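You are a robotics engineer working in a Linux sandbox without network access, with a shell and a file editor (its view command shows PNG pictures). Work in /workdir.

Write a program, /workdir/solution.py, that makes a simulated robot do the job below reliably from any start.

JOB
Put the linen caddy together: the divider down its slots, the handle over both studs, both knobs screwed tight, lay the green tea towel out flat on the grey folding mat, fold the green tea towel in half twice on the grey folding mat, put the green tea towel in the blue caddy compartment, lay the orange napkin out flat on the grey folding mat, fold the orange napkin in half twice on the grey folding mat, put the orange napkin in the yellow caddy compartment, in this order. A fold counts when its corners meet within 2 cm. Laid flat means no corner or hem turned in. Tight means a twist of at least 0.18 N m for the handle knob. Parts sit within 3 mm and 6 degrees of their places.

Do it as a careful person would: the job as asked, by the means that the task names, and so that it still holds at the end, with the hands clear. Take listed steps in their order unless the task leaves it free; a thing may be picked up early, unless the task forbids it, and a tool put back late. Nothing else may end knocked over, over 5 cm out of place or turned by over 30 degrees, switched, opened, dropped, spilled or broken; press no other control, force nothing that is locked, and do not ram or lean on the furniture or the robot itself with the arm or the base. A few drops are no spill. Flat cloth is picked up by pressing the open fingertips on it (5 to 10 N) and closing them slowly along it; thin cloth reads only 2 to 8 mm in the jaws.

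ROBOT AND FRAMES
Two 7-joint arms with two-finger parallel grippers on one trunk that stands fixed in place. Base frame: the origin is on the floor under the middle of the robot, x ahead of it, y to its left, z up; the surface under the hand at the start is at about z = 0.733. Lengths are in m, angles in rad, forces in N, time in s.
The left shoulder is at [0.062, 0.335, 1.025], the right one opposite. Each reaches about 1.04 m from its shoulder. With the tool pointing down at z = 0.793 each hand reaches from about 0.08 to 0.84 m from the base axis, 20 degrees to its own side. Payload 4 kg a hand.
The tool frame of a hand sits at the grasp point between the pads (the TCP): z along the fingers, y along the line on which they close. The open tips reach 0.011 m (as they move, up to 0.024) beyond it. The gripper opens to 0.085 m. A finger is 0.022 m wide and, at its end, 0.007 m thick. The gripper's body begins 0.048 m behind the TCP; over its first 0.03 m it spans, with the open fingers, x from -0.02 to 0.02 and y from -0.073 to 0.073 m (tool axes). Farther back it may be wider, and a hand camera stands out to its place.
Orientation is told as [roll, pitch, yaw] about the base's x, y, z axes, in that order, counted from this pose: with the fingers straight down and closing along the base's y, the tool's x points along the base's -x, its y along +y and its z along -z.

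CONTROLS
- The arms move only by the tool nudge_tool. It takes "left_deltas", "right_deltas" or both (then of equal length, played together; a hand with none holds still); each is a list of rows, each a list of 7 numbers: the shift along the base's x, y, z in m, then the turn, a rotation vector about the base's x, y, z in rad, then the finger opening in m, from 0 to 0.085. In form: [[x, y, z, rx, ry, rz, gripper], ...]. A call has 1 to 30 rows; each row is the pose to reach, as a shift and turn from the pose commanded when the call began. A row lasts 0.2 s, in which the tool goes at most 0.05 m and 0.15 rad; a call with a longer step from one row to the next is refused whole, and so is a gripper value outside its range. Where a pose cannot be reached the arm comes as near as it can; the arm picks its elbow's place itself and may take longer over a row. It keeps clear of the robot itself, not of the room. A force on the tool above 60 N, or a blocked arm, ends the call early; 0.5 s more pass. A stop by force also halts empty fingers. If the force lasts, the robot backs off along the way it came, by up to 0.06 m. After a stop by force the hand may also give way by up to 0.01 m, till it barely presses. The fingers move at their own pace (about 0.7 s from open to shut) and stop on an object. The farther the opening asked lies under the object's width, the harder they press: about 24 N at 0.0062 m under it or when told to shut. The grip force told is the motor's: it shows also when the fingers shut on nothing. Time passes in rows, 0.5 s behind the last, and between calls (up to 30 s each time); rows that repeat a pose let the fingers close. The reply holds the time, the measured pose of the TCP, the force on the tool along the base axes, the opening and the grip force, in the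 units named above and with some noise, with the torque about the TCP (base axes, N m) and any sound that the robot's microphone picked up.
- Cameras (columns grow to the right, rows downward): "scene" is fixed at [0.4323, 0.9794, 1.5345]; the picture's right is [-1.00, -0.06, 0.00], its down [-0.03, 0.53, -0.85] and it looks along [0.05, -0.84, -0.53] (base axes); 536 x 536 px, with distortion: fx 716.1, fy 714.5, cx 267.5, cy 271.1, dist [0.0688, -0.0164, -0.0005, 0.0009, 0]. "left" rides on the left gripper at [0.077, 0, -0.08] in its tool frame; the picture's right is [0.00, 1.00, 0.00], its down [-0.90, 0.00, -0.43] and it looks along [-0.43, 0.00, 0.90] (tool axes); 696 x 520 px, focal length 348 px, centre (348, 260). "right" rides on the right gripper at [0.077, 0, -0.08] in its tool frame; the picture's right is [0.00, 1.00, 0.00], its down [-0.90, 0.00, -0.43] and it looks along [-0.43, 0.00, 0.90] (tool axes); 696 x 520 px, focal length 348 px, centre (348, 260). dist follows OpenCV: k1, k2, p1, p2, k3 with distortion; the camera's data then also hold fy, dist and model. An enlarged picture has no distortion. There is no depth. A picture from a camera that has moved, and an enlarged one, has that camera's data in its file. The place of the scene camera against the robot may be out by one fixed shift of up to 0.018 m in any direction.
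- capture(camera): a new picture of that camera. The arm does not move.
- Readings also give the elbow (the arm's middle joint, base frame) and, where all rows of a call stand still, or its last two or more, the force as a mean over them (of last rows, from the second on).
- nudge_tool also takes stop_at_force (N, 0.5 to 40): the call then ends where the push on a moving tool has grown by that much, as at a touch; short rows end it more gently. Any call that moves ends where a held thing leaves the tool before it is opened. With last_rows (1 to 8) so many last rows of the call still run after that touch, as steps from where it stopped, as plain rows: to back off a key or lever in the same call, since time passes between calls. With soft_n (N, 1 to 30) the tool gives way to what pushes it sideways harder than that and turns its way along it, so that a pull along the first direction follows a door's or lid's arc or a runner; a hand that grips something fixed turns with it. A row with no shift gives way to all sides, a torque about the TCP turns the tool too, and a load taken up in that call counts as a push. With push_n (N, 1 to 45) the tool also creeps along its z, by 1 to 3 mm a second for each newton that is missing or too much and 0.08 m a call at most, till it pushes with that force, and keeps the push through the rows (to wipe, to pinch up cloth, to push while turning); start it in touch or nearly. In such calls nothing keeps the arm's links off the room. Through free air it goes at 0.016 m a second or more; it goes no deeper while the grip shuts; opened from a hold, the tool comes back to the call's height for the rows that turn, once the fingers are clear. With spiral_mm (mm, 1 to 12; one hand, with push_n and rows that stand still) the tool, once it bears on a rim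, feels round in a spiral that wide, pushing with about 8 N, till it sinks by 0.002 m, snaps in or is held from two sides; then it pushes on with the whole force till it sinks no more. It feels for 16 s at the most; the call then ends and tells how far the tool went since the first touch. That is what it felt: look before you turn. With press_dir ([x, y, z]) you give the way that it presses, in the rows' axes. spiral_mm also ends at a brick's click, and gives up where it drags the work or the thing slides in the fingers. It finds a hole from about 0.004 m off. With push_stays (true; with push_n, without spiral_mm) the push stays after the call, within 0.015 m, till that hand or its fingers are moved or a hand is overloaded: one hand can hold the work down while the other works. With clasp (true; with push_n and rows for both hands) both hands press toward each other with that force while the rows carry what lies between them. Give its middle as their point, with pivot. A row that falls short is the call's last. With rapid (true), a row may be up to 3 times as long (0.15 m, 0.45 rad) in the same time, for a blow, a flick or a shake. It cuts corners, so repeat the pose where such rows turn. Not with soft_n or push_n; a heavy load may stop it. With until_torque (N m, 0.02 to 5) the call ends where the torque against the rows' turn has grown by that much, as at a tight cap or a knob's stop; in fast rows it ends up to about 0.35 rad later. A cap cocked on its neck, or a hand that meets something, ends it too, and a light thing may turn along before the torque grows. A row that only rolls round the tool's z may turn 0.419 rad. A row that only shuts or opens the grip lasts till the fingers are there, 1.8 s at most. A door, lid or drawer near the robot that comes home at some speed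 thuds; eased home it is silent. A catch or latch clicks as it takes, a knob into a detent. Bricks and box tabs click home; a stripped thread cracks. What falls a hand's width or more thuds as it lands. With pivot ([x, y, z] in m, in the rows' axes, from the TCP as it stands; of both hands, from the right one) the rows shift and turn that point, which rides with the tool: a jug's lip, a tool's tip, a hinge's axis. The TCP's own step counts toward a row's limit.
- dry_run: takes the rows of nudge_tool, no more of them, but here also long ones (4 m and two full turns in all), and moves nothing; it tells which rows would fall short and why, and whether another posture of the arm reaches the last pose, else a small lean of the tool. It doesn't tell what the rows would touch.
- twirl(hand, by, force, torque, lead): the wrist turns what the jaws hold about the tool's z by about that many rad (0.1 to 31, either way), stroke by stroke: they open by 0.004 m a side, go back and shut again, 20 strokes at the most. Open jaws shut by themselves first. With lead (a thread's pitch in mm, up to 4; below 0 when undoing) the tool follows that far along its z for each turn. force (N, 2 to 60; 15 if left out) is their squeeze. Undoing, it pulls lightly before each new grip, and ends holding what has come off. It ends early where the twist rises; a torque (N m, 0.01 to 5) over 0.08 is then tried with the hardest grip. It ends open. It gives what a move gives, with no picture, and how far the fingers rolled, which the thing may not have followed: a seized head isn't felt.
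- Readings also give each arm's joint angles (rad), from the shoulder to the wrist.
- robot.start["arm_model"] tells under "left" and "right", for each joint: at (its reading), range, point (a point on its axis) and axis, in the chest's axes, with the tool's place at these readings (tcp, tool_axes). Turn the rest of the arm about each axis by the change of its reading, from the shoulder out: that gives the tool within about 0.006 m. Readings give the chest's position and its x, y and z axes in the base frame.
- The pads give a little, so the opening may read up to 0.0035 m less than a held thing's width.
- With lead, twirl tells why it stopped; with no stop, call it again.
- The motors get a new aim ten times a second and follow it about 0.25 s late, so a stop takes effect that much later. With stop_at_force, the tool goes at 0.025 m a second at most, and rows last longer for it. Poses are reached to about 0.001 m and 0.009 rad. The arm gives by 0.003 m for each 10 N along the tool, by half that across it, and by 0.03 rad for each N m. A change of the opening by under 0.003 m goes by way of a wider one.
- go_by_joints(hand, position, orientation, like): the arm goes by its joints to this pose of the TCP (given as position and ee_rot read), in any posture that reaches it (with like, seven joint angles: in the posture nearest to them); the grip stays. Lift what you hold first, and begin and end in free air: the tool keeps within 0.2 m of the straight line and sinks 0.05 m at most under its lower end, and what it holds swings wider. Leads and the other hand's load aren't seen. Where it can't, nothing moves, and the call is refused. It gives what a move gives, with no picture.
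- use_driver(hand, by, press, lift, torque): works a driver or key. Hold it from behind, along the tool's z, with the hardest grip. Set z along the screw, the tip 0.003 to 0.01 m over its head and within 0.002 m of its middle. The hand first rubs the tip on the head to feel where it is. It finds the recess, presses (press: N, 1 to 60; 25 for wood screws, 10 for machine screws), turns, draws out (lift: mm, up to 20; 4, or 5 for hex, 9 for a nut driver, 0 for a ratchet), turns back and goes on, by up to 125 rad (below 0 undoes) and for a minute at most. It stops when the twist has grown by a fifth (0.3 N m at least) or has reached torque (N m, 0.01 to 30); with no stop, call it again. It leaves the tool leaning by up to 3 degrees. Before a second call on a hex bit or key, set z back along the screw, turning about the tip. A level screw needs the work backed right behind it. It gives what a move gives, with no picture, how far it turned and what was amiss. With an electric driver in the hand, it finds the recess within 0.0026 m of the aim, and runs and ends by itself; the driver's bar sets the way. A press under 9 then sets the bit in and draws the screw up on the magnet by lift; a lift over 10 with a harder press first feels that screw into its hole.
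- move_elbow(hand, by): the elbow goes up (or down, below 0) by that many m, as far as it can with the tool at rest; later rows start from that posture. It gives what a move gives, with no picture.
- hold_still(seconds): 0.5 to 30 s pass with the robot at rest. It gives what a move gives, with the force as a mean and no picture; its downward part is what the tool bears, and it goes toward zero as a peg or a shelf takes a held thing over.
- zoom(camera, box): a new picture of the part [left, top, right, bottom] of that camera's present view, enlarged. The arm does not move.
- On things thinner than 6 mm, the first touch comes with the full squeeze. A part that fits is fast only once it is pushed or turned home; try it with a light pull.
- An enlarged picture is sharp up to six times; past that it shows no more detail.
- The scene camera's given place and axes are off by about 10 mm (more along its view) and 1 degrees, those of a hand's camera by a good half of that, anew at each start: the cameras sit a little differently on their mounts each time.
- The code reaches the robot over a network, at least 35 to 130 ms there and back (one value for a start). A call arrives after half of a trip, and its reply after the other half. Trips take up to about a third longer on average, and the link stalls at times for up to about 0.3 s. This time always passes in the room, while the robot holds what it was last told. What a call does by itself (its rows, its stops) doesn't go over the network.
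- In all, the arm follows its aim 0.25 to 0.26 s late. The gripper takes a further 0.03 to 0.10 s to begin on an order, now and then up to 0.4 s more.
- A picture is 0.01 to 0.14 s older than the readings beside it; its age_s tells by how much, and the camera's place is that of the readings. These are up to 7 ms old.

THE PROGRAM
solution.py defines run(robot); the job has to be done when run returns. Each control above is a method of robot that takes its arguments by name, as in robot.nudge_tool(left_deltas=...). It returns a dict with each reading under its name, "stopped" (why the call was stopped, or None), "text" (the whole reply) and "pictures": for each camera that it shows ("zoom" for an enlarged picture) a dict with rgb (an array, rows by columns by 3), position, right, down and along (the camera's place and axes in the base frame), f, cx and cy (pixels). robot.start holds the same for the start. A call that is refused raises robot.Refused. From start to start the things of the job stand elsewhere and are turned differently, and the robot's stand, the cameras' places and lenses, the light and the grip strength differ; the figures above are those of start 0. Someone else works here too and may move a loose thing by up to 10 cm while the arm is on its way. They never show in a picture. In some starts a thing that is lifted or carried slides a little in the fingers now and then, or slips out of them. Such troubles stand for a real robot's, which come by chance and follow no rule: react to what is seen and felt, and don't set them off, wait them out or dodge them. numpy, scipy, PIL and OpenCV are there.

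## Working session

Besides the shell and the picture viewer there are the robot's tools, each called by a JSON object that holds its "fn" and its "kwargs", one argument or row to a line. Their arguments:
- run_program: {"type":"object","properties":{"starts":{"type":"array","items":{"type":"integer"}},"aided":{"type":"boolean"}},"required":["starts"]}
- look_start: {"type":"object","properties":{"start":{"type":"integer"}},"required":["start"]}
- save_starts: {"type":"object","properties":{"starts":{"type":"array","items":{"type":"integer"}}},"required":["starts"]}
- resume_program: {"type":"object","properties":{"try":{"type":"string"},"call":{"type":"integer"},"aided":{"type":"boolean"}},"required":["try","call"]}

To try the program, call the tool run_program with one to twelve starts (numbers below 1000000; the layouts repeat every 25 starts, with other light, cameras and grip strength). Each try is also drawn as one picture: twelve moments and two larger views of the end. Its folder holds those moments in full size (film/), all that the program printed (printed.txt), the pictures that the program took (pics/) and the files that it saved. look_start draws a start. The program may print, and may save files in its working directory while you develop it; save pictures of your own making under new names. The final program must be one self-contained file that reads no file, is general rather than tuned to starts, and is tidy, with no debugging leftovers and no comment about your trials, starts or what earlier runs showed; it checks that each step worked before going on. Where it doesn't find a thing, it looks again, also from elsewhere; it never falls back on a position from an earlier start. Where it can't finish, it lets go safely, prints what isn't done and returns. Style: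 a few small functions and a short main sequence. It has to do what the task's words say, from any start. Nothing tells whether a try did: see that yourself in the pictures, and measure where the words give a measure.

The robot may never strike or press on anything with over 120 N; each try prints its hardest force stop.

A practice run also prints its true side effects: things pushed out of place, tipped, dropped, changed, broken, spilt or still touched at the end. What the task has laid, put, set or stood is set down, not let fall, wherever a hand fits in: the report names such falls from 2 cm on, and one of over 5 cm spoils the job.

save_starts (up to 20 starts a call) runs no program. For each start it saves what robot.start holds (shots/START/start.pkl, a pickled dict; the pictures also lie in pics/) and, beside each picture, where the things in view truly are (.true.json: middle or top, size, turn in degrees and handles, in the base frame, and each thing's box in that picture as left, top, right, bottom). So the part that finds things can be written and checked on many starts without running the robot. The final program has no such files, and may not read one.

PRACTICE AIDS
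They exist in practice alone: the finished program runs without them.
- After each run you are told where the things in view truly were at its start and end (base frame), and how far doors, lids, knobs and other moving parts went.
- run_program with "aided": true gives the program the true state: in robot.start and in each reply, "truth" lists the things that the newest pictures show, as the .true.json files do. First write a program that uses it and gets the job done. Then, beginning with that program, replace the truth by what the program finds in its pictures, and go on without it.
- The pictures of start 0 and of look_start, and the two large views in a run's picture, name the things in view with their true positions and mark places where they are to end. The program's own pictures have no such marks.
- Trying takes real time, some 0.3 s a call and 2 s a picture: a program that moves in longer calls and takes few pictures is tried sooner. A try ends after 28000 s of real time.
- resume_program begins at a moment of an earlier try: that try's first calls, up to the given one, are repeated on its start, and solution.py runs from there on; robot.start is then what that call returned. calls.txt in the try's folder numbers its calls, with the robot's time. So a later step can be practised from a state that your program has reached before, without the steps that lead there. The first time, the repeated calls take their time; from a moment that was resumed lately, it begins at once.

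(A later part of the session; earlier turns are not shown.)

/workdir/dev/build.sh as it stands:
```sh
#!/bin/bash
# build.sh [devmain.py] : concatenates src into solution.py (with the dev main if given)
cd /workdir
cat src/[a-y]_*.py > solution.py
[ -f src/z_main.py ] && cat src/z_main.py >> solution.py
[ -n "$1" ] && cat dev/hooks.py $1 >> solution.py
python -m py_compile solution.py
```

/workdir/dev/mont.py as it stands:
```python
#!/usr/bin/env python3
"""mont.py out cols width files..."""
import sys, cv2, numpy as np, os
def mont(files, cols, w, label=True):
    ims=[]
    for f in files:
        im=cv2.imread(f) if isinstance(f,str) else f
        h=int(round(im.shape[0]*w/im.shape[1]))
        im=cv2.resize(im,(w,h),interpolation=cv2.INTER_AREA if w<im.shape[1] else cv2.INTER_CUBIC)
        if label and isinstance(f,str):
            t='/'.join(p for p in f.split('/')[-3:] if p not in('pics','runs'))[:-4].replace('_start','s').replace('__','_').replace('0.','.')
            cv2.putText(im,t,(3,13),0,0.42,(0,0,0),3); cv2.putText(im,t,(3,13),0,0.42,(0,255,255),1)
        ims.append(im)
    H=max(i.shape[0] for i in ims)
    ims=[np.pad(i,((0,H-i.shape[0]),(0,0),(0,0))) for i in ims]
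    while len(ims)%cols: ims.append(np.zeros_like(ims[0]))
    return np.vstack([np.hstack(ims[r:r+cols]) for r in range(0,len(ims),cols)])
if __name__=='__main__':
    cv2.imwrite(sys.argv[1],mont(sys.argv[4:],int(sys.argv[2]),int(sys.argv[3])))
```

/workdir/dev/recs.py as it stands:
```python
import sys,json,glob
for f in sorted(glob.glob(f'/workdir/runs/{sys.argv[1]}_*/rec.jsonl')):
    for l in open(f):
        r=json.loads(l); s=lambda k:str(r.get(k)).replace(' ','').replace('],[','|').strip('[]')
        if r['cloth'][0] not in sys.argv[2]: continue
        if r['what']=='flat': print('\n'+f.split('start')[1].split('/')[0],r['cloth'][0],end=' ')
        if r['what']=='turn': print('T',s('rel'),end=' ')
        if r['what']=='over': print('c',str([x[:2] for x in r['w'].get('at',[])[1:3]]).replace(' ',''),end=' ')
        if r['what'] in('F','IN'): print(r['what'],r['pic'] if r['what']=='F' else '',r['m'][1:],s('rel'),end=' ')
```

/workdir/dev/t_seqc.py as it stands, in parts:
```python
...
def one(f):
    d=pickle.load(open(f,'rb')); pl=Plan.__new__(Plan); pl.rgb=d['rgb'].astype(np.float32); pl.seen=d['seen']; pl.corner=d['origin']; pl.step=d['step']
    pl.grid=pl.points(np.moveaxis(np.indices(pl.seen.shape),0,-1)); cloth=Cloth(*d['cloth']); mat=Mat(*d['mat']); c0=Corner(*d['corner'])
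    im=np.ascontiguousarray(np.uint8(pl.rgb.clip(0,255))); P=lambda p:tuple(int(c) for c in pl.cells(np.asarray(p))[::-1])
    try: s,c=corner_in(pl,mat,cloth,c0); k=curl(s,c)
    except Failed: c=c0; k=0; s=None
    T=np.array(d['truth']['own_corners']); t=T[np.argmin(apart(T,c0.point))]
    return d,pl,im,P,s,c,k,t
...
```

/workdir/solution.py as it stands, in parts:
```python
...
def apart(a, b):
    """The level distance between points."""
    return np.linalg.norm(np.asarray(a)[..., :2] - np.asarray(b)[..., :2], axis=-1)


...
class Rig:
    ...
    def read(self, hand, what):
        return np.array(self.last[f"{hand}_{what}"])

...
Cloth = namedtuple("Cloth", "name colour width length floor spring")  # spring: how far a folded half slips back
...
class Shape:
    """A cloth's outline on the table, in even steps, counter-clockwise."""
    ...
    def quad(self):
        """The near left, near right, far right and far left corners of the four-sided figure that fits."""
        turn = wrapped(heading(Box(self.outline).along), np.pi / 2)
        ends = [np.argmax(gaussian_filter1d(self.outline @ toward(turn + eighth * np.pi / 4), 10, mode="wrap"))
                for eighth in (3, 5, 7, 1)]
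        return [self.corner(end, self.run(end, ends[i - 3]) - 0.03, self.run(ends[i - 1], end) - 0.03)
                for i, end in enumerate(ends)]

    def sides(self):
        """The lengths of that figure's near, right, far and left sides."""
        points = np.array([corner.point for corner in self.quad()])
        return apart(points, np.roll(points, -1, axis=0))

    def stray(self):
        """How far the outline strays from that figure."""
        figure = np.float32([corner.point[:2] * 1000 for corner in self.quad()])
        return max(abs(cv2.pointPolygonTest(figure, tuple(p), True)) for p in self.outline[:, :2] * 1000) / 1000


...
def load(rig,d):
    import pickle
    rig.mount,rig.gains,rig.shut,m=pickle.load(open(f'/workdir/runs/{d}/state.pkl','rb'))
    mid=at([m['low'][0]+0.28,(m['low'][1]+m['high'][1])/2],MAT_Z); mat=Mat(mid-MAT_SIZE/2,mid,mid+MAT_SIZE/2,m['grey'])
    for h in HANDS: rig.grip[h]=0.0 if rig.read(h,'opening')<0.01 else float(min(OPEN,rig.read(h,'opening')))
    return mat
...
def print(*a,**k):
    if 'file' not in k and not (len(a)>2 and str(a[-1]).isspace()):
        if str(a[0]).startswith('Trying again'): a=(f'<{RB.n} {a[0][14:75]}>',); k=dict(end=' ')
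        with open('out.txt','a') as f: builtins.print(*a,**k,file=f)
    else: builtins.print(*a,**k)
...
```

```bash
cd /workdir; dev/build.sh; python dev/recs.py 124 o | cut -c1-260; grep -n twirl runs/124_start164/log.txt | cut -c1-420 | head -8; grep -B9 -m1 twirl runs/124_start164/log.txt | cut -c1-330
```

```text
151 o T 10,6,-3|8,3,1 c [[-13,29],[-5,34]] F 43 m26 -5,10,-1|-7,-15,4|3,3,7 IN  m24 -3,8,0|-4,-16,1|5,4,9 
152 o T -2,0,-1|-1,-1,-1 c [[-16,20],[-15,21]] F 55 m25 1,-2,-1|9,-18,15|8,-9,1 
154 o T 5,-1,0|-4,7,-11 c [[-20,21],[-18,27]] F 43 m14 2,6,0|-4,-5,6|6,2,2 
154 o T -1,8,-2|-3,3,-1 c [[-19,24],[-22,24]] F 57 m8 -8,0,-1|-5,-4,5|-4,-5,4 IN  m7 -5,-2,-1|-6,-3,1|-1,0,1 
155 o T 1,-1,0|-7,4,-2 c [[-12,24],[-14,28]] F 46 m20 1,1,0|-1,-15,12|2,-14,5 
155 o T -2,-2,0|0,-11,-7 c [[-17,27],[-16,19]] F 62  0,-4,3|3,-168,6 
155 o T 4,-4,-3|4,-10,0 c [[-16,29],[-18,23]] 
161 o T -3,-2,-4|-3,-4,-1 c [[-16,28],[-16,26]] F 36 m15 3,-4,-2|-4,-13,0|-5,-14,-2 IN  m7 1,-5,-2|2,-6,1|-2,-7,0 
164 o T 2,0,-6|-1,4,-5 c [[-19,21],[-19,23]] F 45 m9 1,0,-3|0,-6,4|3,-7,0 IN  m8 1,-2,-2|6,-1,3|7,-3,0 
164 o T 1,-2,-1|7,-3,-10 c [[-16,29],[-13,28]] 
171 o T 1,2,-6|4,2,-2 c [[-20,19],[8,15]] F 39 m33 -1,2,-4|6,-23,16|3,-4,0 
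171 o T -4,-6,0|-6,-20,0 c [[-25,13],[0,19]] F 69  6,-3,0|59,-81,1|41,22,4 
172 o T -5,-1,-1|-3,1,0 c [[-14,24],[-16,26]] F 46 m15 2,-3,-1|0,-12,0|4,-14,1 IN  m10 2,-3,0|3,-5,2|6,-8,2 
173 o T 3,2,-1|-11,4,-16 c [[-10,17],[-17,30]] F 48 m25 -1,2,-2|-9,-14,16|-1,-20,9 
173 o T 17,19,0|16,16,-5 c [[-24,17],[-6,47]] F 62  -13,20,0|50,-141,11 
151:151 t=294.0 (22.5s) twirl {'hand': 'right','by': 31,'lead': 1.0,'torque': 0.25} | R p[0.6101,-0.6634,0.8989] r[-0.001,0.005,2.675] F[-0.4,0.6,1.0] M[0.0,0.01,-0.03] o0.0128 g0.1 q7=0.005 STOP:it turns too hard,or the strokes slip,at about 0.11 N m {'left_mean force': [0.18,0.13,0.03],'right_mean force': [-0.01,-0.19,-0.31],'fingers rolled': 5.934,'strokes': 5}
152:152 t=320.8 (17.5s) twirl {'hand': 'right','by': -6,'lead': -1.0} | R p[0.6098,-0.6633,0.8992] r[0.005,-0.005,-0.743] F[-0.1,0.1,-0.1] M[-0.02,0.0,0.02] o0.0128 g0.0 q7=2.691 {'left_mean force': [-0.08,-0.11,-0.04],'right_mean force': [0.1,0.11,-0.09],'fingers rolled': -6.004,'strokes': 3}
153:153 t=383.8 (34.9s) twirl {'hand': 'right','by': 31,'lead': 1.0,'torque': 0.25} | R p[0.6086,-0.6626,0.8995] r[-0.016,-0.005,0.127] F[0.4,0.0,-0.6] M[0.0,-0.02,0.05] o0.0128 g0.0 q7=-2.236 {'left_mean force': [-0.12,0.07,0.01],'right_mean force': [0.06,0.04,0.14],'fingers rolled': 17.977,'strokes': 6}
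154:154 t=452.8 (38.7s) twirl {'hand': 'right','by': 31,'lead': 1.0,'torque': 0.25} | R p[0.6078,-0.6623,0.9004] r[-0.011,-0.016,-0.4] F[-0.7,-0.4,-0.2] M[-0.01,0.02,-0.01] o0.0128 g0.1 q7=-2.719 {'left_mean force': [-0.21,-0.13,0.06],'right_mean force': [-0.09,0.2,-0.22],'fingers rolled': 16.232,'strokes': 6}
155:155 t=521.5 (34.7s) twirl {'hand': 'right','by': 31,'lead': 1.0,'torque': 0.25} | R p[0.6092,-0.6612,0.9038] r[-0.019,0.021,1.573] F[-1.2,0.2,0.2] M[-0.01,0.01,0.0] o0.0128 g0.1 q7=-0.906 STOP:it turns too hard,or the strokes slip,at about 0.06 N m {'left_mean force': [0.05,0.06,-0.16],'right_mean force': [0.03,-0.13,0.17],'fingers rolled': 11.572,'strokes': 6}
156:156 t=523.8 (1.6s) twirl {'hand': 'right','by': 31,'lead': 1.0,'torque': 0.25} | R p[0.6092,-0.6612,0.9037] r[-0.019,0.021,1.573] F[-0.9,0.7,0.4] M[0.03,0.04,0.01] o0.0 g21.0 q7=-0.906 STOP:the jaws are shut,and hold nothing {'left_mean force': [-0.28,-0.05,0.17],'right_mean force': [-0.14,0.1,-0.09],'fingers rolled': 0.0,'strokes': 0}
157:157 t=525.9 (0.9s) twirl {'hand': 'right','by': 31,'lead': 1.0,'torque': 0.25} | R p[0.6092,-0.6612,0.9038] r[-0.019,0.021,1.573] F[-0.5,0.5,0.3] M[-0.02,-0.01,0.01] o0.0 g20.8 q7=-0.906 STOP:the jaws are shut,and hold nothing {'left_mean force': [0.1,0.03,-0.21],'right_mean force': [0.02,0.09,0.01],'fingers rolled': 0.0,'strokes': 0}
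158:158 t=528.0 (0.9s) twirl {'hand': 'right','by': 31,'lead': 1.0,'torque': 0.25} | R p[0.6092,-0.6612,0.9038] r[-0.019,0.021,1.573] F[0.1,-0.8,-0.5] M[0.02,-0.01,0.03] o0.0 g21.1 q7=-0.906 STOP:the jaws are shut,and hold nothing {'left_mean force': [-0.15,0.02,-0.03],'right_mean force': [-0.15,-0.15,-0.01],'fingers rolled': 0.0,'strokes': 0}
142 t=246.5 (0.5s) nudge_tool {'right_deltas': 1} | R p[0.6116,-0.6635,0.9267] r[-0.002,-0.001,2.607] F[0.1,0.8,-0.8] M[0.0,0.0,0.02] o0.0294 g26.0 q7=-0.15
143 t=247.3 (0.4s) nudge_tool {'right_deltas': 1} | R p[0.6114,-0.666,0.9258] r[-0.001,-0.002,2.597] F[-0.5,0.4,-0.2] M[0.01,-0.01,0.01] o0.0294 g25.8 q7=-0.154
144 t=248.7 (0.8s) nudge_tool {'right_deltas': 4,'stop_at_force': 3.0} | R p[0.6131,-0.6671,0.9069] r[-0.001,-0.004,2.597] F[-0.2,0.3,1.8] M[0.03,-0.03,-0.02] o0.0294 g25.3 q7=-0.159
145 t=249.7 (0.7s) nudge_tool {'right_deltas': 2,'stop_at_force': 4.5} | R p[0.6132,-0.6667,0.9069] r[-0.002,0.002,2.597] F[0.4,0.2,3.9] M[0.02,0.0,-0.02] o0.0294 g25.5 q7=-0.161
146 t=251.2 (1.3s) nudge_tool {'right_deltas': 11,'stop_at_force': 6} | R p[0.6121,-0.6665,0.9069] r[-0.002,-0.002,2.597] F[0.0,0.7,1.0] M[0.01,0.01,0.01] o0.0294 g25.5 q7=-0.159 STOP:stopped in row 5 (right hand): the force on the tool changed by as much as was asked; the commanded pose now lies on the row's line,as far along a
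147 t=252.2 (0.6s) nudge_tool {'right_deltas': 1} | R p[0.6121,-0.6677,0.9068] r[-0.002,-0.002,2.597] F[0.4,-0.6,-0.1] M[0.0,-0.04,0.03] o0.0506 g0.0 q7=-0.155 {'left_mean force': [-0.03,-0.2,0.07],'right_mean force': [0.07,0.11,0.13],'heard': 'thud'}
148 t=253.0 (0.4s) nudge_tool {'right_deltas': 1} | R p[0.6122,-0.6666,0.8979] r[0.007,0.0,2.597] F[-0.2,-0.4,0.9] M[-0.02,0.03,0.0] o0.0505 g0.0 q7=-0.166 {'heard': 'thud,thud'}
149 t=253.8 (0.4s) nudge_tool {'right_deltas': 1} | R p[0.6129,-0.6679,0.8993] r[-0.002,-0.002,2.606] F[1.1,0.2,-0.1] M[0.0,-0.01,0.03] o0.0505 g0.0 q7=-0.148
150 t=254.6 (0.4s) nudge_tool {'right_deltas': 1} | R p[0.6117,-0.668,0.8979] r[-0.002,-0.003,2.597] F[0.6,0.8,0.8] M[0.02,-0.01,-0.02] o0.0505 g0.1 q7=-0.159
151 t=294.0 (22.5s) twirl {'hand': 'right','by': 31,'lead': 1.0,'torque': 0.25} | R p[0.6101,-0.6634,0.8989] r[-0.001,0.005,2.675] F[-0.4,0.6,1.0] M[0.0,0.01,-0.03] o0.0128 g0.1 q7=0.005 STOP:it turns too hard,or the strokes slip,at about 0.11 N m {'left_mean force': [0.18,0.13,0.03],'right_mean force': [-0.01,-0.19,-0.31],'fing
```

```bash
cd /workdir; r=runs/124_start; python dev/mont.py view/a.png 5 320 ${r}155/v5[89]_*.png ${r}155/v60_*.png ${r}155/v8[12]_*.png ${r}171/v6[678]_*.png ${r}173/v6[01]_*.png ${r}171/v3[5-9]_*.png ${r}151/v39_*.png ${r}151/v4[0-3]_*.png
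```

```text
(no output)
```

View /workdir/view/a.png

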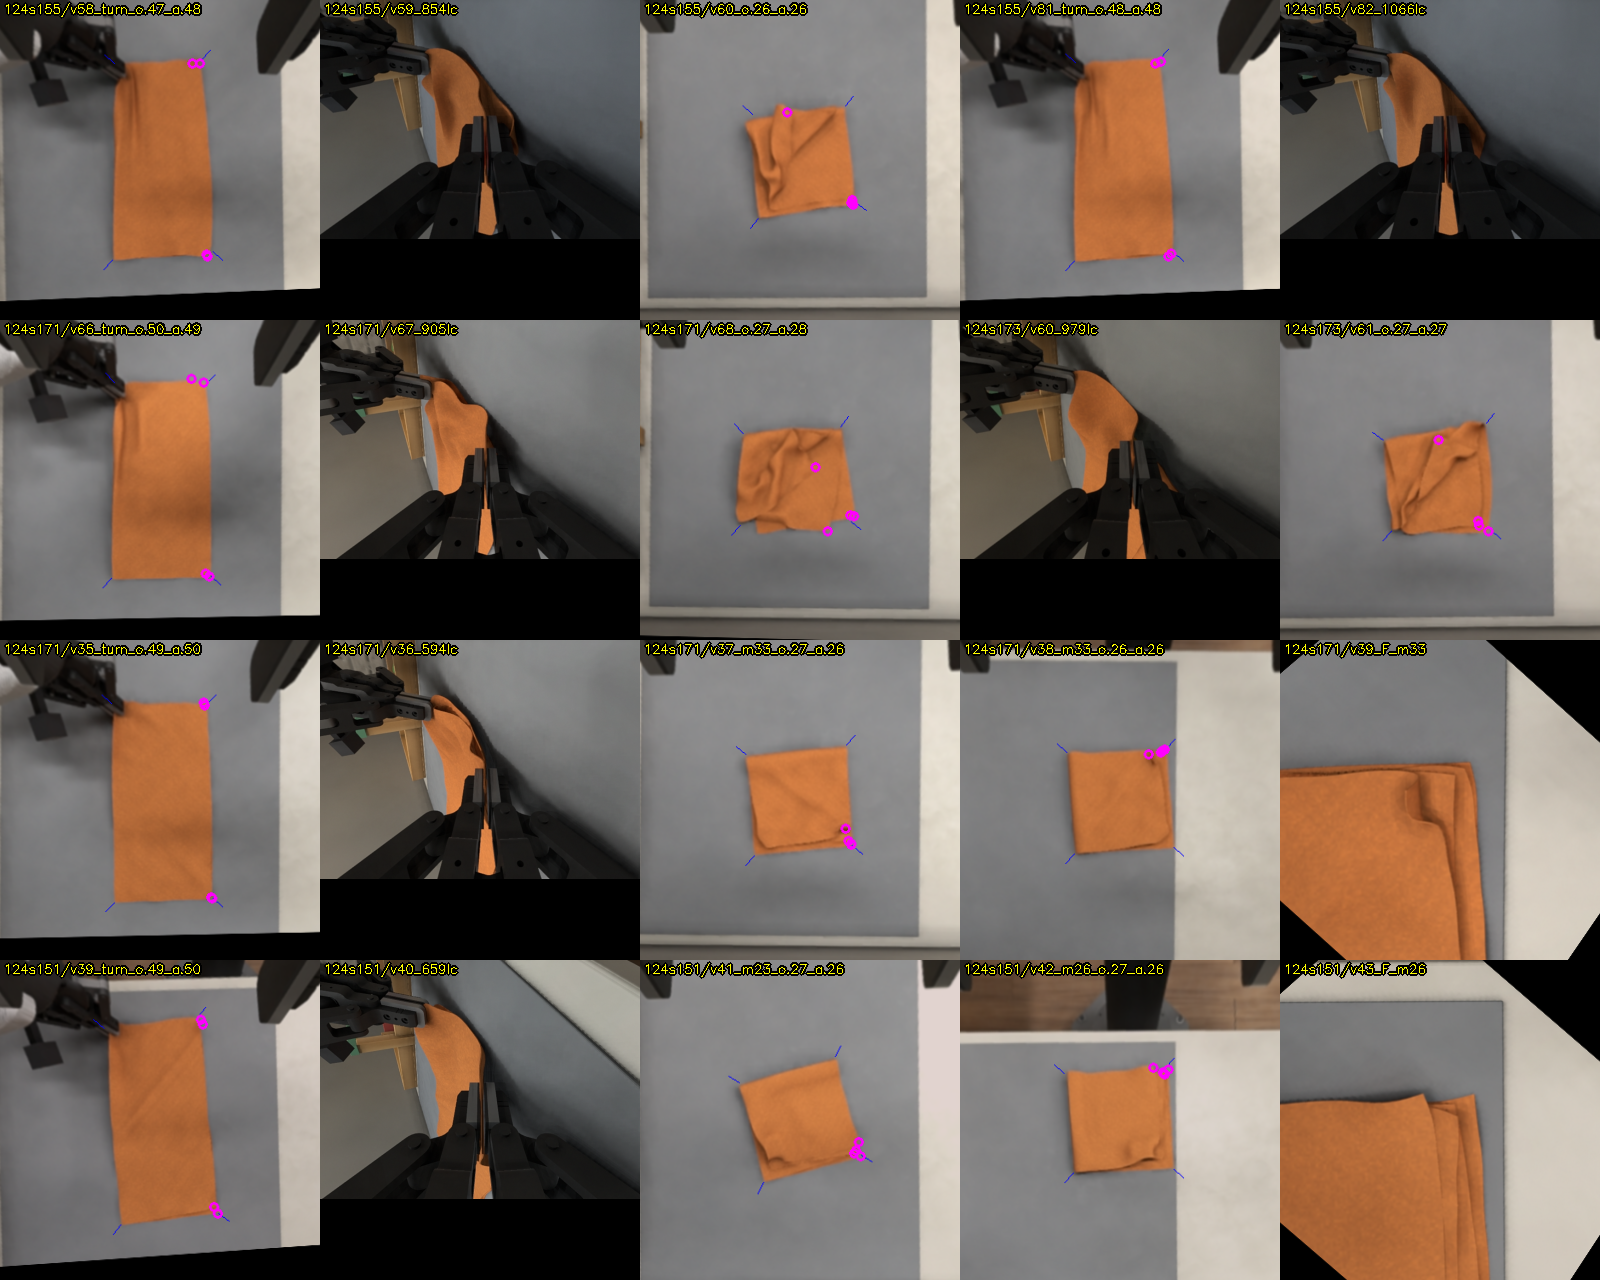

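```bash
cd /workdir; grep -n "spring\|^TOWEL\|^NAPKIN" dev/src_121/*.py | cut -c1-220; python dev/recs.py 121 o | cut -c1-200; python dev/recs.py 124 g | cut -c1-200; sed -n 126,146p runs/124_start164/log.txt | cut -c1-210
```

```text
dev/src_121/d_cloth.py:5:Cloth = namedtuple("Cloth", "name colour width length floor spring")  # spring: how far a folded half slips back
dev/src_121/d_cloth.py:6:TOWEL = Cloth("green tea towel", "green", 0.29, 0.41, "blue", 0.009)
dev/src_121/d_cloth.py:7:NAPKIN = Cloth("orange napkin", "orange", 0.31, 0.31, "yellow", 0.0)
dev/src_121/e_fold.py:113:    start, end = at(near_l.point + 0.02 * ahead - 0.036 * left, z), far_l.point + (cloth.spring - 0.035) * ahead - 0.04 * left

126 o T -1,-3,-3|5,-6,-1 c [[-25,27],[7,33]] F 41 m33 4,2,-2|8,-29,5|11,3,-1 
131 o T -4,-4,-5|-3,-6,-1 c [[-17,29],[-16,27]] F 60 m10 4,-4,-4|7,-5,-1|10,1,-2 IN  m10 6,-4,-3|7,1,0|9,5,-1 
133 o T -2,-1,0|-1,-1,-5 c [[-22,24],[-23,22]] F 33 m12 0,-2,-1|2,-11,5|2,-9,1 IN  m7 0,0,-1|3,-4,4|4,-1,1 
133 o T 6,-2,-3|5,3,0 c [[-23,18],[-16,23]] F 58 m21 2,6,-2|9,3,4|15,14,-2 IN  m21 1,1,-1|9,1,5|13,16,1 
137 o T -5,-2,-1|-2,0,-1 c [[-14,24],[-14,25]] F 50 m17 3,-5,-1|3,-14,9|5,-15,5 
137 o T 7,-1,0|-1,1,-1 c [[-19,16],[-16,16]] F 65 m16 0,7,0|14,0,4|14,1,2 IN  m15 -2,0,-1|11,1,3|13,2,0 
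142 o T 0,-3,-2|-7,2,-1 c [[-10,18],[-21,20]] F 54 m21 2,0,-2|2,-8,1|8,-19,2 IN  m9 7,1,-1|8,2,4|9,3,0 
144 o T 13,2,-6|6,0,-6 c [[-20,20],[-12,20]] F 39 m18 -4,12,-3|2,3,3|6,17,-3 
144 o T 2,3,-8|-1,-1,-6 c [[-17,25],[-16,25]] 
145 o T 5,0,-1|2,1,0 c [[-16,32],[-13,33]] F 33 m21 0,6,-1|-4,-14,4|2,-5,1 
145 o T 3,2,-8|-4,2,-1 c [[-15,25],[-15,28]] 
149 o T -2,3,0|0,-3,-1 c [[-18,22],[-16,22]] F 37 m18 0,-2,0|9,-10,12|10,-4,6 IN  m15 0,-3,-1|9,-7,10|8,0,2 
149 o T -2,4,-4|-5,2,-3 c [[-13,26],[-19,27]] F 55 m10 -5,-3,-3|-1,-1,0|4,0,0 IN  m8 1,-2,-2|4,5,0|6,4,0 

151 g T -1,3,-1|-4,1,-2 c [[-14,32],[-17,34]] F 25 m13 -3,-2,-1|-7,-7,9|-6,-7,4 IN  m13 -3,-1,-1|-8,-3,10|-5,0,3 
152 g T 2,2,-4|-17,10,-15 c [[2,16],[-19,26]] F 26 m23 -1,1,-2|1,-2,13|13,-17,2 IN  m20 1,-3,-1|-1,-6,13|13,-15,3 
154 g T -4,0,-1|0,0,-2 c [[-20,28],[-19,27]] F 26 m6 0,-3,-2|0,0,3|0,1,2 IN  m8 1,-3,-2|-1,1,3|0,4,2 
155 g T 0,0,-7|-5,2,-2 c [[-16,27],[-16,28]] F 17 m18 1,0,-3|-4,-13,9|-3,-13,7 IN  m16 1,-2,-3|-6,-11,8|-3,-8,7 
160 g T 17,3,-5|18,33,0 c [[-23,-2],[0,28]] F 29 m42 -3,20,-3|-1,-2,5|32,24,3 
160 g T -4,1,-1|-6,2,-6 c [[-16,29],[-19,32]] 
161 g T -2,-1,-1|-5,-2,-5 c [[-15,30],[-18,29]] F 20 m10 1,-2,-1|-2,-6,8|-4,-9,1 IN  m11 0,-2,-1|-3,-6,9|-3,-3,1 
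164 g T -5,0,-2|-13,2,-2 c [[-12,30],[-19,30]] F 17 m13 0,-4,-2|-2,-6,9|-2,-11,7 IN  m13 2,-6,-2|-3,-4,10|0,-4,7 
166 g T -3,0,0|-9,-1,-5 c [[-8,32],[-16,31]] F 29 m16 -1,-5,0|-5,-11,9|-3,-15,5 IN  m13 0,-6,0|-5,-8,7|-4,-11,5 
168 g T 2,1,-2|3,2,-1 c [[-13,28],[-12,30]] F 55 m16 -1,3,-2|-4,-11,5|-3,-8,3 
168 g T 9,13,-1|3,-4,-1 c [[-21,23],[-16,21]] F 98 m18 -13,11,-1|-10,4,10|-14,8,7 IN  m19 -12,7,-1|-8,7,10|-11,13,8 
171 g T 3,-2,0|3,2,-4 c [[-20,26],[-16,27]] F 19 m14 2,2,0|4,5,12|3,6,4 IN  m10 1,0,-1|4,2,8|5,6,2 
172 g T -1,5,-5|-1,-4,-15 c [[-18,24],[-18,21]] F 28 m14 -2,-1,-3|1,-6,10|-3,-5,0 IN  m13 -1,-2,-3|1,-3,10|-2,0,1 
173 g T 4,0,-7|6,0,-4 c [[-21,23],[-17,26]] F 26 m8 2,4,-2|1,-3,2|5,4,1 IN  m8 0,-1,-2|0,-3,2|5,3,1 
126 t=221.6 (1.3s) nudge_tool {'right_deltas': 3} | R p[0.6246,-0.5861,0.9494] r[-0.002,0.007,1.564] F[-0.5,-0.1,0.6] M[0.0,0.0,0.0] o0.0847 g0.0 q7=-1.171
127 t=221.6 (0.6s) capture {'camera': 'right'}
128 t=224.4 (1.1s) nudge_tool {'right_deltas': 10} | R p[0.3986,-0.3328,1.2024] r[-0.004,-0.004,0.452] F[0.2,1.2,-0.5] M[-0.08,0.01,-0.03] o0.0847 g0.1 q7=-2.674
129 t=224.4 (0.6s) capture {'camera': 'right'}
130 t=227.9 (1.4s) nudge_tool {'right_deltas': 10} | R p[0.6041,-0.058,0.9416] r[0.007,0.003,1.567] F[-0.2,-1.3,-0.2] M[-0.02,0.02,0.03] o0.0847 g0.0 q7=-2.131
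131 t=227.9 (0.9s) capture {'camera': 'right'}
132 t=230.6 (1.1s) nudge_tool {'right_deltas': 5} | R p[0.5858,-0.1305,0.8069] r[0.0,-0.002,1.56] F[0.1,0.3,-0.2] M[-0.02,0.02,0.01] o0.0539 g0.1 q7=-2.094
133 t=231.4 (0.3s) nudge_tool {'right_deltas': 1} | R p[0.5892,-0.1307,0.8052] r[0.0,-0.002,1.56] F[-0.5,-1.0,-0.3] M[-0.01,0.02,-0.04] o0.0539 g0.1 q7=-2.091
134 t=234.0 (1.0s) nudge_tool {'right_deltas': 10,'stop_at_force': 8} | R p[0.5914,-0.1319,0.7581] r[0.0,-0.002,1.56] F[0.4,0.2,-0.5] M[-0.03,-0.01,0.0] o0.0539 g0.2 q7=-2.091
135 t=234.8 (0.3s) nudge_tool {'right_deltas': 1} | R p[0.5888,-0.1304,0.76] r[0.0,-0.002,1.56] F[0.2,0.1,-0.8] M[-0.03,0.02,0.0] o0.0539 g0.0 q7=-2.094
136 t=236.0 (0.6s) nudge_tool {'right_deltas': 1} | R p[0.589,-0.1304,0.7601] r[-0.002,-0.002,1.56] F[0.4,0.1,-0.7] M[0.0,-0.02,0.03] o0.0294 g25.9 q7=-2.094 {'left_mean force': [0.18,-0.04,0.17],'right_mean fo
137 t=239.8 (2.2s) nudge_tool {'right_deltas': 16} | R p[0.5407,-0.633,0.939] r[0.0,0.001,2.597] F[0.6,0.1,1.0] M[-0.01,0.02,-0.03] o0.0294 g25.6 q7=-0.199
138 t=241.2 (0.9s) nudge_tool {'right_deltas': 3} | R p[0.6107,-0.636,0.9207] r[-0.001,-0.002,2.607] F[0.3,-0.5,-0.4] M[0.0,0.03,-0.03] o0.0294 g26.1 q7=-0.199
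139 t=244.0 (2.0s) nudge_tool {'right_deltas': 17,'stop_at_force': 2} | R p[0.6104,-0.6363,0.8996] r[-0.001,0.0,2.606] F[0.0,0.5,-1.3] M[0.01,0.04,-0.03] o0.0294 g25.2 q7=-0.218 STOP:stopped in row 11 (right ha
140 t=244.8 (0.5s) nudge_tool {'right_deltas': 1} | R p[0.6107,-0.6344,0.9271] r[-0.002,-0.003,2.597] F[-0.1,0.0,-1.4] M[0.0,0.01,0.0] o0.0294 g26.0 q7=-0.215
141 t=245.7 (0.6s) nudge_tool {'right_deltas': 1} | R p[0.6103,-0.6637,0.9279] r[0.0,-0.002,2.597] F[-0.7,-0.5,-0.8] M[0.02,0.01,-0.03] o0.0294 g24.8 q7=-0.159
142 t=246.5 (0.5s) nudge_tool {'right_deltas': 1} | R p[0.6116,-0.6635,0.9267] r[-0.002,-0.001,2.607] F[0.1,0.8,-0.8] M[0.0,0.0,0.02] o0.0294 g26.0 q7=-0.15
143 t=247.3 (0.4s) nudge_tool {'right_deltas': 1} | R p[0.6114,-0.666,0.9258] r[-0.001,-0.002,2.597] F[-0.5,0.4,-0.2] M[0.01,-0.01,0.01] o0.0294 g25.8 q7=-0.154
144 t=248.7 (0.8s) nudge_tool {'right_deltas': 4,'stop_at_force': 3.0} | R p[0.6131,-0.6671,0.9069] r[-0.001,-0.004,2.597] F[-0.2,0.3,1.8] M[0.03,-0.03,-0.02] o0.0294 g25.3 q7=-0.159
145 t=249.7 (0.7s) nudge_tool {'right_deltas': 2,'stop_at_force': 4.5} | R p[0.6132,-0.6667,0.9069] r[-0.002,0.002,2.597] F[0.4,0.2,3.9] M[0.02,0.0,-0.02] o0.0294 g25.5 q7=-0.161
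146 t=251.2 (1.3s) nudge_tool {'right_deltas': 11,'stop_at_force': 6} | R p[0.6121,-0.6665,0.9069] r[-0.002,-0.002,2.597] F[0.0,0.7,1.0] M[0.01,0.01,0.01] o0.0294 g25.5 q7=-0.159 STOP:stopped in row 5 (right ha
```

```bash
cd /workdir; cat dev/t_seqc.py; python dev/t_seqc.py 8 200 124_152:14:16 124_152:46:48 124_173:38:40 124_164:75:76 124_155:35:36 124_155:53:54 124_172:19:20
```

```text
import sys,glob,pickle,os; sys.path.insert(0,'/workdir'); sys.path.insert(0,'/workdir/dev')
from solution import *
from mont import mont
def one(f):
    d=pickle.load(open(f,'rb')); pl=Plan.__new__(Plan); pl.rgb=d['rgb'].astype(np.float32); pl.seen=d['seen']; pl.corner=d['origin']; pl.step=d['step']
    pl.grid=pl.points(np.moveaxis(np.indices(pl.seen.shape),0,-1)); cloth=Cloth(*d['cloth']); mat=Mat(*d['mat']); c0=Corner(*d['corner'])
    im=np.ascontiguousarray(np.uint8(pl.rgb.clip(0,255))); P=lambda p:tuple(int(c) for c in pl.cells(np.asarray(p))[::-1])
    try: s,c=corner_in(pl,mat,cloth,c0); k=curl(s,c)
    except Failed: c=c0; k=0; s=None
    T=np.array(d['truth']['own_corners']); t=T[np.argmin(apart(T,c0.point))]
    return d,pl,im,P,s,c,k,t
if __name__=='__main__':
    ims=[]
    for a in sys.argv[3:]:
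        r,lo,hi=a.split(':')
        for f in sorted(glob.glob(f'/workdir/runs/{r[:3]}_start{r[4:]}/c*.pkl')):
            n=int(os.path.basename(f)[1:4])
            if int(lo)<=n<=int(hi):
                d,pl,im,P,s,c,k,t=one(f)
                cv2.circle(im,P(t),3,(255,0,255),1); cv2.circle(im,P(c.point),2,(0,0,255),-1)
                u=np.clip(P(c.point+0.02*c.inward),90,230); im=np.ascontiguousarray(im[u[1]-90:u[1]+90,u[0]-90:u[0]+90])
                cv2.putText(im,f"{r[4:]}.{n} k{k*1000:.0f} {(t-c.point)@c.inward*1000:.0f}/{(t[2]-.734)*1000:.0f}",(2,12),0,0.45,(255,255,0),1); ims.append(im[...,::-1])
    cv2.imwrite('/workdir/view/a.png',mont(ims,int(sys.argv[1]),int(sys.argv[2])))
```

View /workdir/view/a.png

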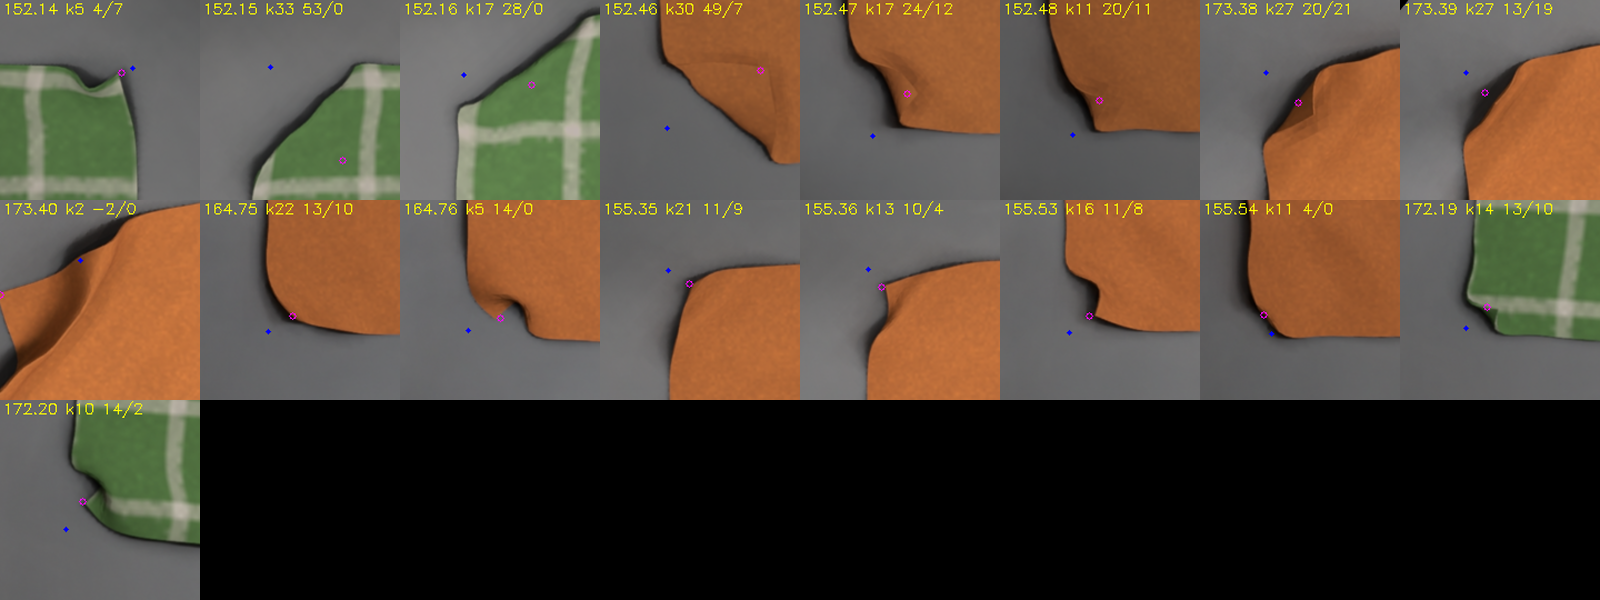

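```bash
cd /workdir; cat > dev/t_gate.py <<'E'
import sys,glob,pickle,re; sys.path.insert(0,'/workdir')
from solution import *
for d in sorted(glob.glob(f'runs/{sys.argv[1]}_*')):
    s=open(d+'/out.txt').read()
    for m in re.finditer(r'\|(\d+)@\d+ o\d+ ((?:k-?\d+ |U-?\d+[+-] |g\d+ )+)\|(\d+)@\d+ o(\d+) (FLAT)?',s):
        ks=re.findall(r'k(-?\d+) (?!U-?\d+\+)',m.group(2)); o=''
        for g in (1,3):
            p=pickle.load(open(f'{d}/s{int(m.group(g)):02d}.pkl','rb')); sh=Shape(p['outline']); T=np.array(p['truth']['own_corners']); cl=Cloth(*p['cloth'])
            o+=' '.join(f"{(T[j]-c.point)@c.inward*1000:.0f}/{(T[j][2]-.734)*1000:.0f}/{c.short*1000:.0f}" for c in sh.quad() for j in [np.argmin(apart(T,c.point))])+' | '
        print(d[-3:],cl.colour[0],m.group(3),'OK' if m.group(5) else '--',o,'k',','.join(ks),f"o{m.group(4)} a{sh.area/cl.width/cl.length*100:.0f} s{np.abs(sh.sides()-[cl.width,cl.length]*2).max()*1000:.0f},{sh.stray()*1000:.0f}")
E
python dev/t_gate.py 124 | grep -e '--'
```

```text
151 g 13 -- -6/0/4 19/17/17 16/11/10 15/13/13 | -8/0/3 16/14/12 1/11/3 1/1/9 |  k 6,3,15,6 o96 a96 s13,11
152 g 12 -- 0/3/3 -5/0/4 43/20/28 5/10/11 | -0/3/3 -4/0/4 44/20/29 5/10/10 |  k 6,2,38,10 o99 a98 s3,21
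152 o 42 -- 5/1/7 54/0/26 3/1/8 3/8/5 | 4/1/7 53/0/26 4/0/8 -1/4/3 |  k 10,4,12,6 o97 a100 s6,19
152 o 67 -- 29/13/18 -4/0/1 11/8/14 8/0/12 | 34/11/21 -2/0/2 14/9/17 5/0/9 |  k 8,-1,19,12 o98 a100 s4,15
152 o 78 -- 9/9/7 14/5/13 2/8/5 3/0/7 | 7/8/5 7/0/7 3/7/6 2/0/6 |  k 12,21,13,-4 o99 a101 s4,5
152 o 85 -- 24/0/5 22/0/2 14/9/10 -3/0/1 | 24/0/5 23/0/1 1/5/5 -3/0/2 |  k 0,2,7,-3 o90 a91 s29,3
154 g 5 -- 19/-3/14 1/0/8 13/9/10 -6/4/3 | 17/-3/14 -0/0/6 13/9/9 -5/4/4 |  k -2 o99 a98 s123,12
154 g 14 -- 14/0/11 4/12/1 30/16/19 -2/0/6 | 22/0/15 3/6/3 -2/1/3 -2/0/6 |  k 27,11,1,7 o100 a100 s2,10
155 o 32 -- 7/0/9 0/0/2 27/18/22 9/14/10 | 4/0/7 2/0/4 16/10/20 -1/6/3 |  k -1,1,-14,1 o96 a96 s7,14
155 o 73 -- 5/1/7 6/9/4 -1/0/4 15/9/13 | 4/1/6 7/11/4 -2/0/4 4/0/9 |  k 5,18,7,4 o98 a99 s4,7
160 g 17 -- 20/0/13 -6/0/5 14/11/9 0/8/4 | 21/0/15 -6/0/2 3/7/7 -0/8/4 |  k 15,4,12,7 o100 a98 s6,10
160 g 42 -- 3/5/6 7/8/8 -3/1/6 7/0/9 | 0/4/6 9/8/9 0/1/6 14/0/14 |  k 0,14,1,18 o100 a99 s3,10
160 g 52 -- 14/18/5 -4/6/4 10/8/18 -1/1/5 | 2/4/5 -2/6/4 8/0/10 -1/1/6 |  k 5,7,23,2 o100 a99 s2,7
160 g 62 -- 3/0/8 3/9/6 -3/0/6 12/8/17 | 1/0/8 -3/4/7 -1/0/6 19/0/15 |  k 5,5,5,19 o100 a99 s2,11
160 g 69 -- 64/0/35 -4/0/7 10/8/19 -2/0/4 | 61/0/37 -4/0/7 -2/0/5 -2/0/5 |  k 7,5,5,2 o99 a98 s3,28
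160 g 86 -- 14/9/9 -4/0/5 24/0/16 -1/0/5 | -0/3/4 -4/0/6 29/0/18 -2/0/5 |  k 4,4,32,5 o98 a99 s2,13
164 o 31 -- 4/0/8 1/0/5 4/0/7 8/0/13 | 4/0/9 1/0/4 3/0/7 22/-1/21 |  k 2,-6,9,27 o98 a99 s4,15
164 o 57 -- 5/4/7 1/2/2 3/2/7 13/8/10 | 3/4/6 2/2/5 2/1/6 17/4/21 |  k 9,6,11,19 o99 a100 s2,14
164 o 63 -- 17/1/3 23/1/0 1/6/3 -2/12/2 | 16/1/3 23/1/1 1/6/3 -2/12/2 |  k 4,4,7,7 o90 a92 s30,4
166 g 18 -- 2/14/0 5/11/6 -2/0/4 12/15/13 | -0/5/3 2/6/6 -1/0/6 11/16/11 |  k 10,7,7,6 o95 a96 s11,9
166 o 49 -- -1/0/3 55/0/27 0/0/5 -1/13/2 | -2/0/3 50/0/25 -1/0/3 -3/2/3 |  k -3,-2,7,2 o99 a99 s8,19
166 o 57 -- -2/0/4 1/6/2 57/9/33 7/13/7 | -2/0/3 4/5/6 57/8/32 7/2/11 |  k 1,10,38,7 o97 a98 s5,23
168 g 15 -- 2/0/8 -1/0/3 -6/14/2 7/8/14 | -1/0/7 -1/0/4 -3/15/4 23/0/30 |  k 1,3,-2,12 o99 a97 s4,21
168 g 24 -- 14/5/15 -4/5/1 14/9/12 -0/9/6 | 22/0/21 -4/5/3 -4/6/3 0/2/8 |  k 18,-1,6,9 o99 a98 s4,15
168 g 32 -- -1/-1/7 -4/0/2 -1/0/6 30/13/28 | -4/-3/6 -3/0/2 -0/0/6 29/0/35 |  k 4,1,4,19 o99 a97 s9,24
168 g 41 -- 3/-1/9 9/6/10 -0/0/6 25/0/31 | 0/-3/8 12/9/12 -0/0/7 11/6/16 |  k -2,22,5,22 o99 a98 s8,11
168 g 66 -- 6/0/7 1/9/2 13/0/12 -3/5/3 | 6/0/8 1/8/4 24/0/17 -3/5/3 |  k 2,12,23,6 o100 a99 s1,12
168 g 76 -- 6/0/12 115/7/50 -5/0/3 13/10/11 | 7/0/12 115/8/51 -5/0/3 10/8/9 |  k 2,8,3,6 o96 a96 s28,39
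168 g 82 -- -1/0/4 21/0/14 -4/0/6 9/7/13 | 0/0/5 20/0/13 -4/0/6 11/0/19 |  k 2,12,-1,20 o100 a100 s2,13
171 o 49 -- 4/1/4 -1/0/3 82/2/47 2/8/4 | 3/1/4 -2/0/2 84/3/47 1/6/4 |  k 2,11,9,3 o95 a98 s9,32
171 o 59 -- 5/1/6 80/0/42 4/12/7 13/8/9 | 4/1/5 18/2/21 0/7/4 1/2/4 |  k 7,-15,18,5 o98 a100 s3,15
172 g 7 -- -3/14/2 4/8/7 -0/12/4 14/17/14 | -7/11/1 6/8/6 1/12/5 11/14/14 |  k -28 o98 a95 s124,11
172 g 14 -- 1/0/7 -3/0/4 -5/0/4 4/1/9 | -1/0/5 9/0/9 -4/0/5 2/1/8 |  k 6,19,4,7 o99 a99 s3,7
173 g 6 -- 4/0/7 2/1/8 41/14/22 -1/-3/8 | -0/0/6 3/2/9 40/11/21 -2/0/8 |  k 7 o98 a99 s127,15
173 g 13 -- -1/1/8 40/13/19 0/0/5 12/0/11 | -2/1/7 38/11/18 -0/0/4 31/0/19 |  k -3,6,5,30 o99 a99 s1,14
```

```bash
cd /workdir; cat > dev/t_nips.py <<'E'
import sys,glob,pickle,re; sys.path.insert(0,'/workdir/dev')
from t_seqc import *
rows=[]
for d in sorted(glob.glob('runs/124_*')+glob.glob('runs/121_*')):
    prev=None; first=True
    for f in sorted(glob.glob(d+'/c*t.pkl')):
        n=int(os.path.basename(f)[1:4]); dd,pl,im,P,s,c,k,t=one(f)
        cur=(n,c,k,(t-c.point)@c.inward,t[2]-.734,f)
        if prev and prev[0]==n-1 and apart(prev[1].point,c.point)<0.05:
            if first: rows.append((prev[2],prev[1].short,prev[3],prev[4],(t-prev[1].point)@prev[1].inward,cur[4],dd['cloth'][1][0],prev[5]))
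            first=False
        else: first=True
        prev=cur
rows.sort(); pickle.dump(rows,open('/tmp/nips.pkl','wb'))
print('; '.join(f"{r[6]}k{r[0]*1000:.0f} {r[2]*1000:.0f}/{r[3]*1000:.0f}>{r[4]*1000:.0f}/{r[5]*1000:.0f}" for r in rows))
E
python dev/t_nips.py
```

```text
gk10 3/7>1/7; gk10 8/5>9/4; ok10 4/5>3/13; gk10 5/6>3/10; gk10 11/0>1/0; gk11 2/11>-6/7; gk11 7/0>12/0; gk11 4/9>-7/2; ok11 6/6>3/8; ok11 3/9>-2/5; ok11 3/9>1/11; gk11 5/0>8/0; ok11 20/0>7/-1; gk11 7/8>2/6; ok11 5/6>4/6; ok11 4/6>0/7; ok11 4/5>-1/0; ok12 9/13>-2/6; gk12 6/6>-2/2; ok12 14/11>-5/7; gk12 4/9>-0/8; ok12 7/9>-12/12; gk12 7/0>6/0; ok12 6/6>-4/7; ok12 6/6>1/10; gk12 4/9>2/9; gk12 4/8>-1/7; ok13 7/14>-10/6; ok13 5/0>6/-1; gk13 23/-3>-14/-3; ok13 4/6>4/2; gk13 6/8>1/6; ok13 3/11>-4/1; ok13 5/14>-4/7; ok13 15/9>1/3; gk13 6/13>-8/5; ok13 8/7>3/10; ok13 7/7>3/8; ok13 6/10>0/7; gk14 13/10>8/2; gk14 9/0>4/0; gk14 6/12>-0/8; ok14 4/13>-8/2; ok14 8/7>3/6; gk14 6/9>1/9; gk14 6/9>-5/0; gk14 5/14>-4/4; ok14 7/13>-10/2; gk14 5/10>-4/7; gk14 8/0>12/0; gk14 7/0>-2/0; ok14 6/0>-1/0; gk14 6/13>-12/2; ok14 9/3>-4/2; gk15 9/5>-0/0; gk15 6/13>-1/8; ok15 7/13>-1/8; gk15 6/11>-4/3; ok15 15/9>3/5; ok15 6/13>-2/1; ok15 15/8>0/3; ok15 14/5>5/0; gk15 17/0>12/0; gk15 15/9>-2/4; ok15 15/9>3/0; ok15 6/8>-2/9; ok15 6/8>2/8; gk15 6/5>2/5; ok15 18/13>11/9; gk15 20/0>24/0; gk15 19/11>1/7; ok15 8/0>5/0; ok15 17/8>3/4; ok15 13/9>1/2; gk15 18/0>12/7; ok16 4/11>-7/4; ok16 13/9>8/0; gk16 9/0>11/0; gk16 7/11>-1/1; ok16 9/9>6/10; ok16 5/10>-11/0; gk16 7/9>2/4; ok16 15/7>3/4; gk16 8/11>-8/7; ok16 11/0>-2/0; gk16 10/15>-9/4; ok16 18/8>6/3; ok16 11/8>8/0; gk16 6/11>-9/6; gk17 14/9>3/3; gk17 16/11>-4/8; ok17 18/10>2/3; ok17 4/8>3/8; gk17 18/9>3/8; ok17 11/0>1/0; ok17 9/0>3/0; ok17 16/8>-5/7; ok17 5/12>-7/2; ok17 25/11>9/13; gk17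 4/14>-1/5; gk17 11/10>-2/3; gk17 9/8>-3/2; gk18 23/0>17/0; gk18 7/9>4/4; ok18 7/11>6/10; ok18 14/10>-0/8; gk18 19/11>7/8; ok18 18/9>2/0; gk18 16/8>2/5; gk18 21/11>6/12; ok18 8/9>1/10; ok19 11/8>3/10; ok19 20/13>4/10; gk19 13/13>-7/1; ok19 18/12>-1/6; ok19 9/12>2/8; ok19 4/15>-5/0; ok19 11/12>2/8; gk19 10/6>-2/7; gk20 14/7>7/0; gk20 11/18>1/11; ok20 8/10>3/3; ok20 19/10>2/4; ok20 5/13>-7/2; ok20 17/16>-6/5; gk20 12/3>4/5; ok21 25/0>23/0; gk21 13/17>-4/5; ok21 9/8>4/6; gk21 19/0>15/0; ok21 11/9>5/4; gk21 15/7>1/0; gk21 13/13>-3/0; gk21 12/8>1/8; gk22 26/11>3/10; gk22 16/9>2/0; gk22 16/8>11/0; ok22 13/10>6/0; gk22 14/0>4/0; gk22 15/0>12/0; gk23 31/0>24/0; ok23 22/11>3/8; gk23 14/16>-0/8; gk23 17/8>11/0; gk23 16/19>-11/0; ok23 30/16>-5/4; gk24 29/16>-2/1; gk24 17/8>2/2; gk25 31/7>13/8; gk26 18/9>7/0; ok26 22/16>3/3; ok26 39/0>28/0; gk26 20/8>8/0; gk26 27/11>5/7; gk26 18/14>3/0; gk26 29/15>-3/6; gk26 34/12>8/19; gk26 19/9>4/0; gk27 34/11>3/7; ok27 20/21>3/19; gk27 34/12>4/5; gk28 19/0>2/0; gk28 29/11>15/7; gk28 20/9>7/0; gk28 35/8>14/8; gk28 18/10>18/0; gk29 35/12>3/4; gk29 31/14>2/2; gk29 35/10>4/5; gk29 38/10>17/9; gk30 20/15>5/3; ok30 49/7>20/12; gk30 35/6>16/9; ok32 28/15>5/4; gk33 53/0>22/0; ok33 54/0>3/2; gk34 28/13>12/7; gk34 27/1>25/0; gk37 29/6>31/8
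```

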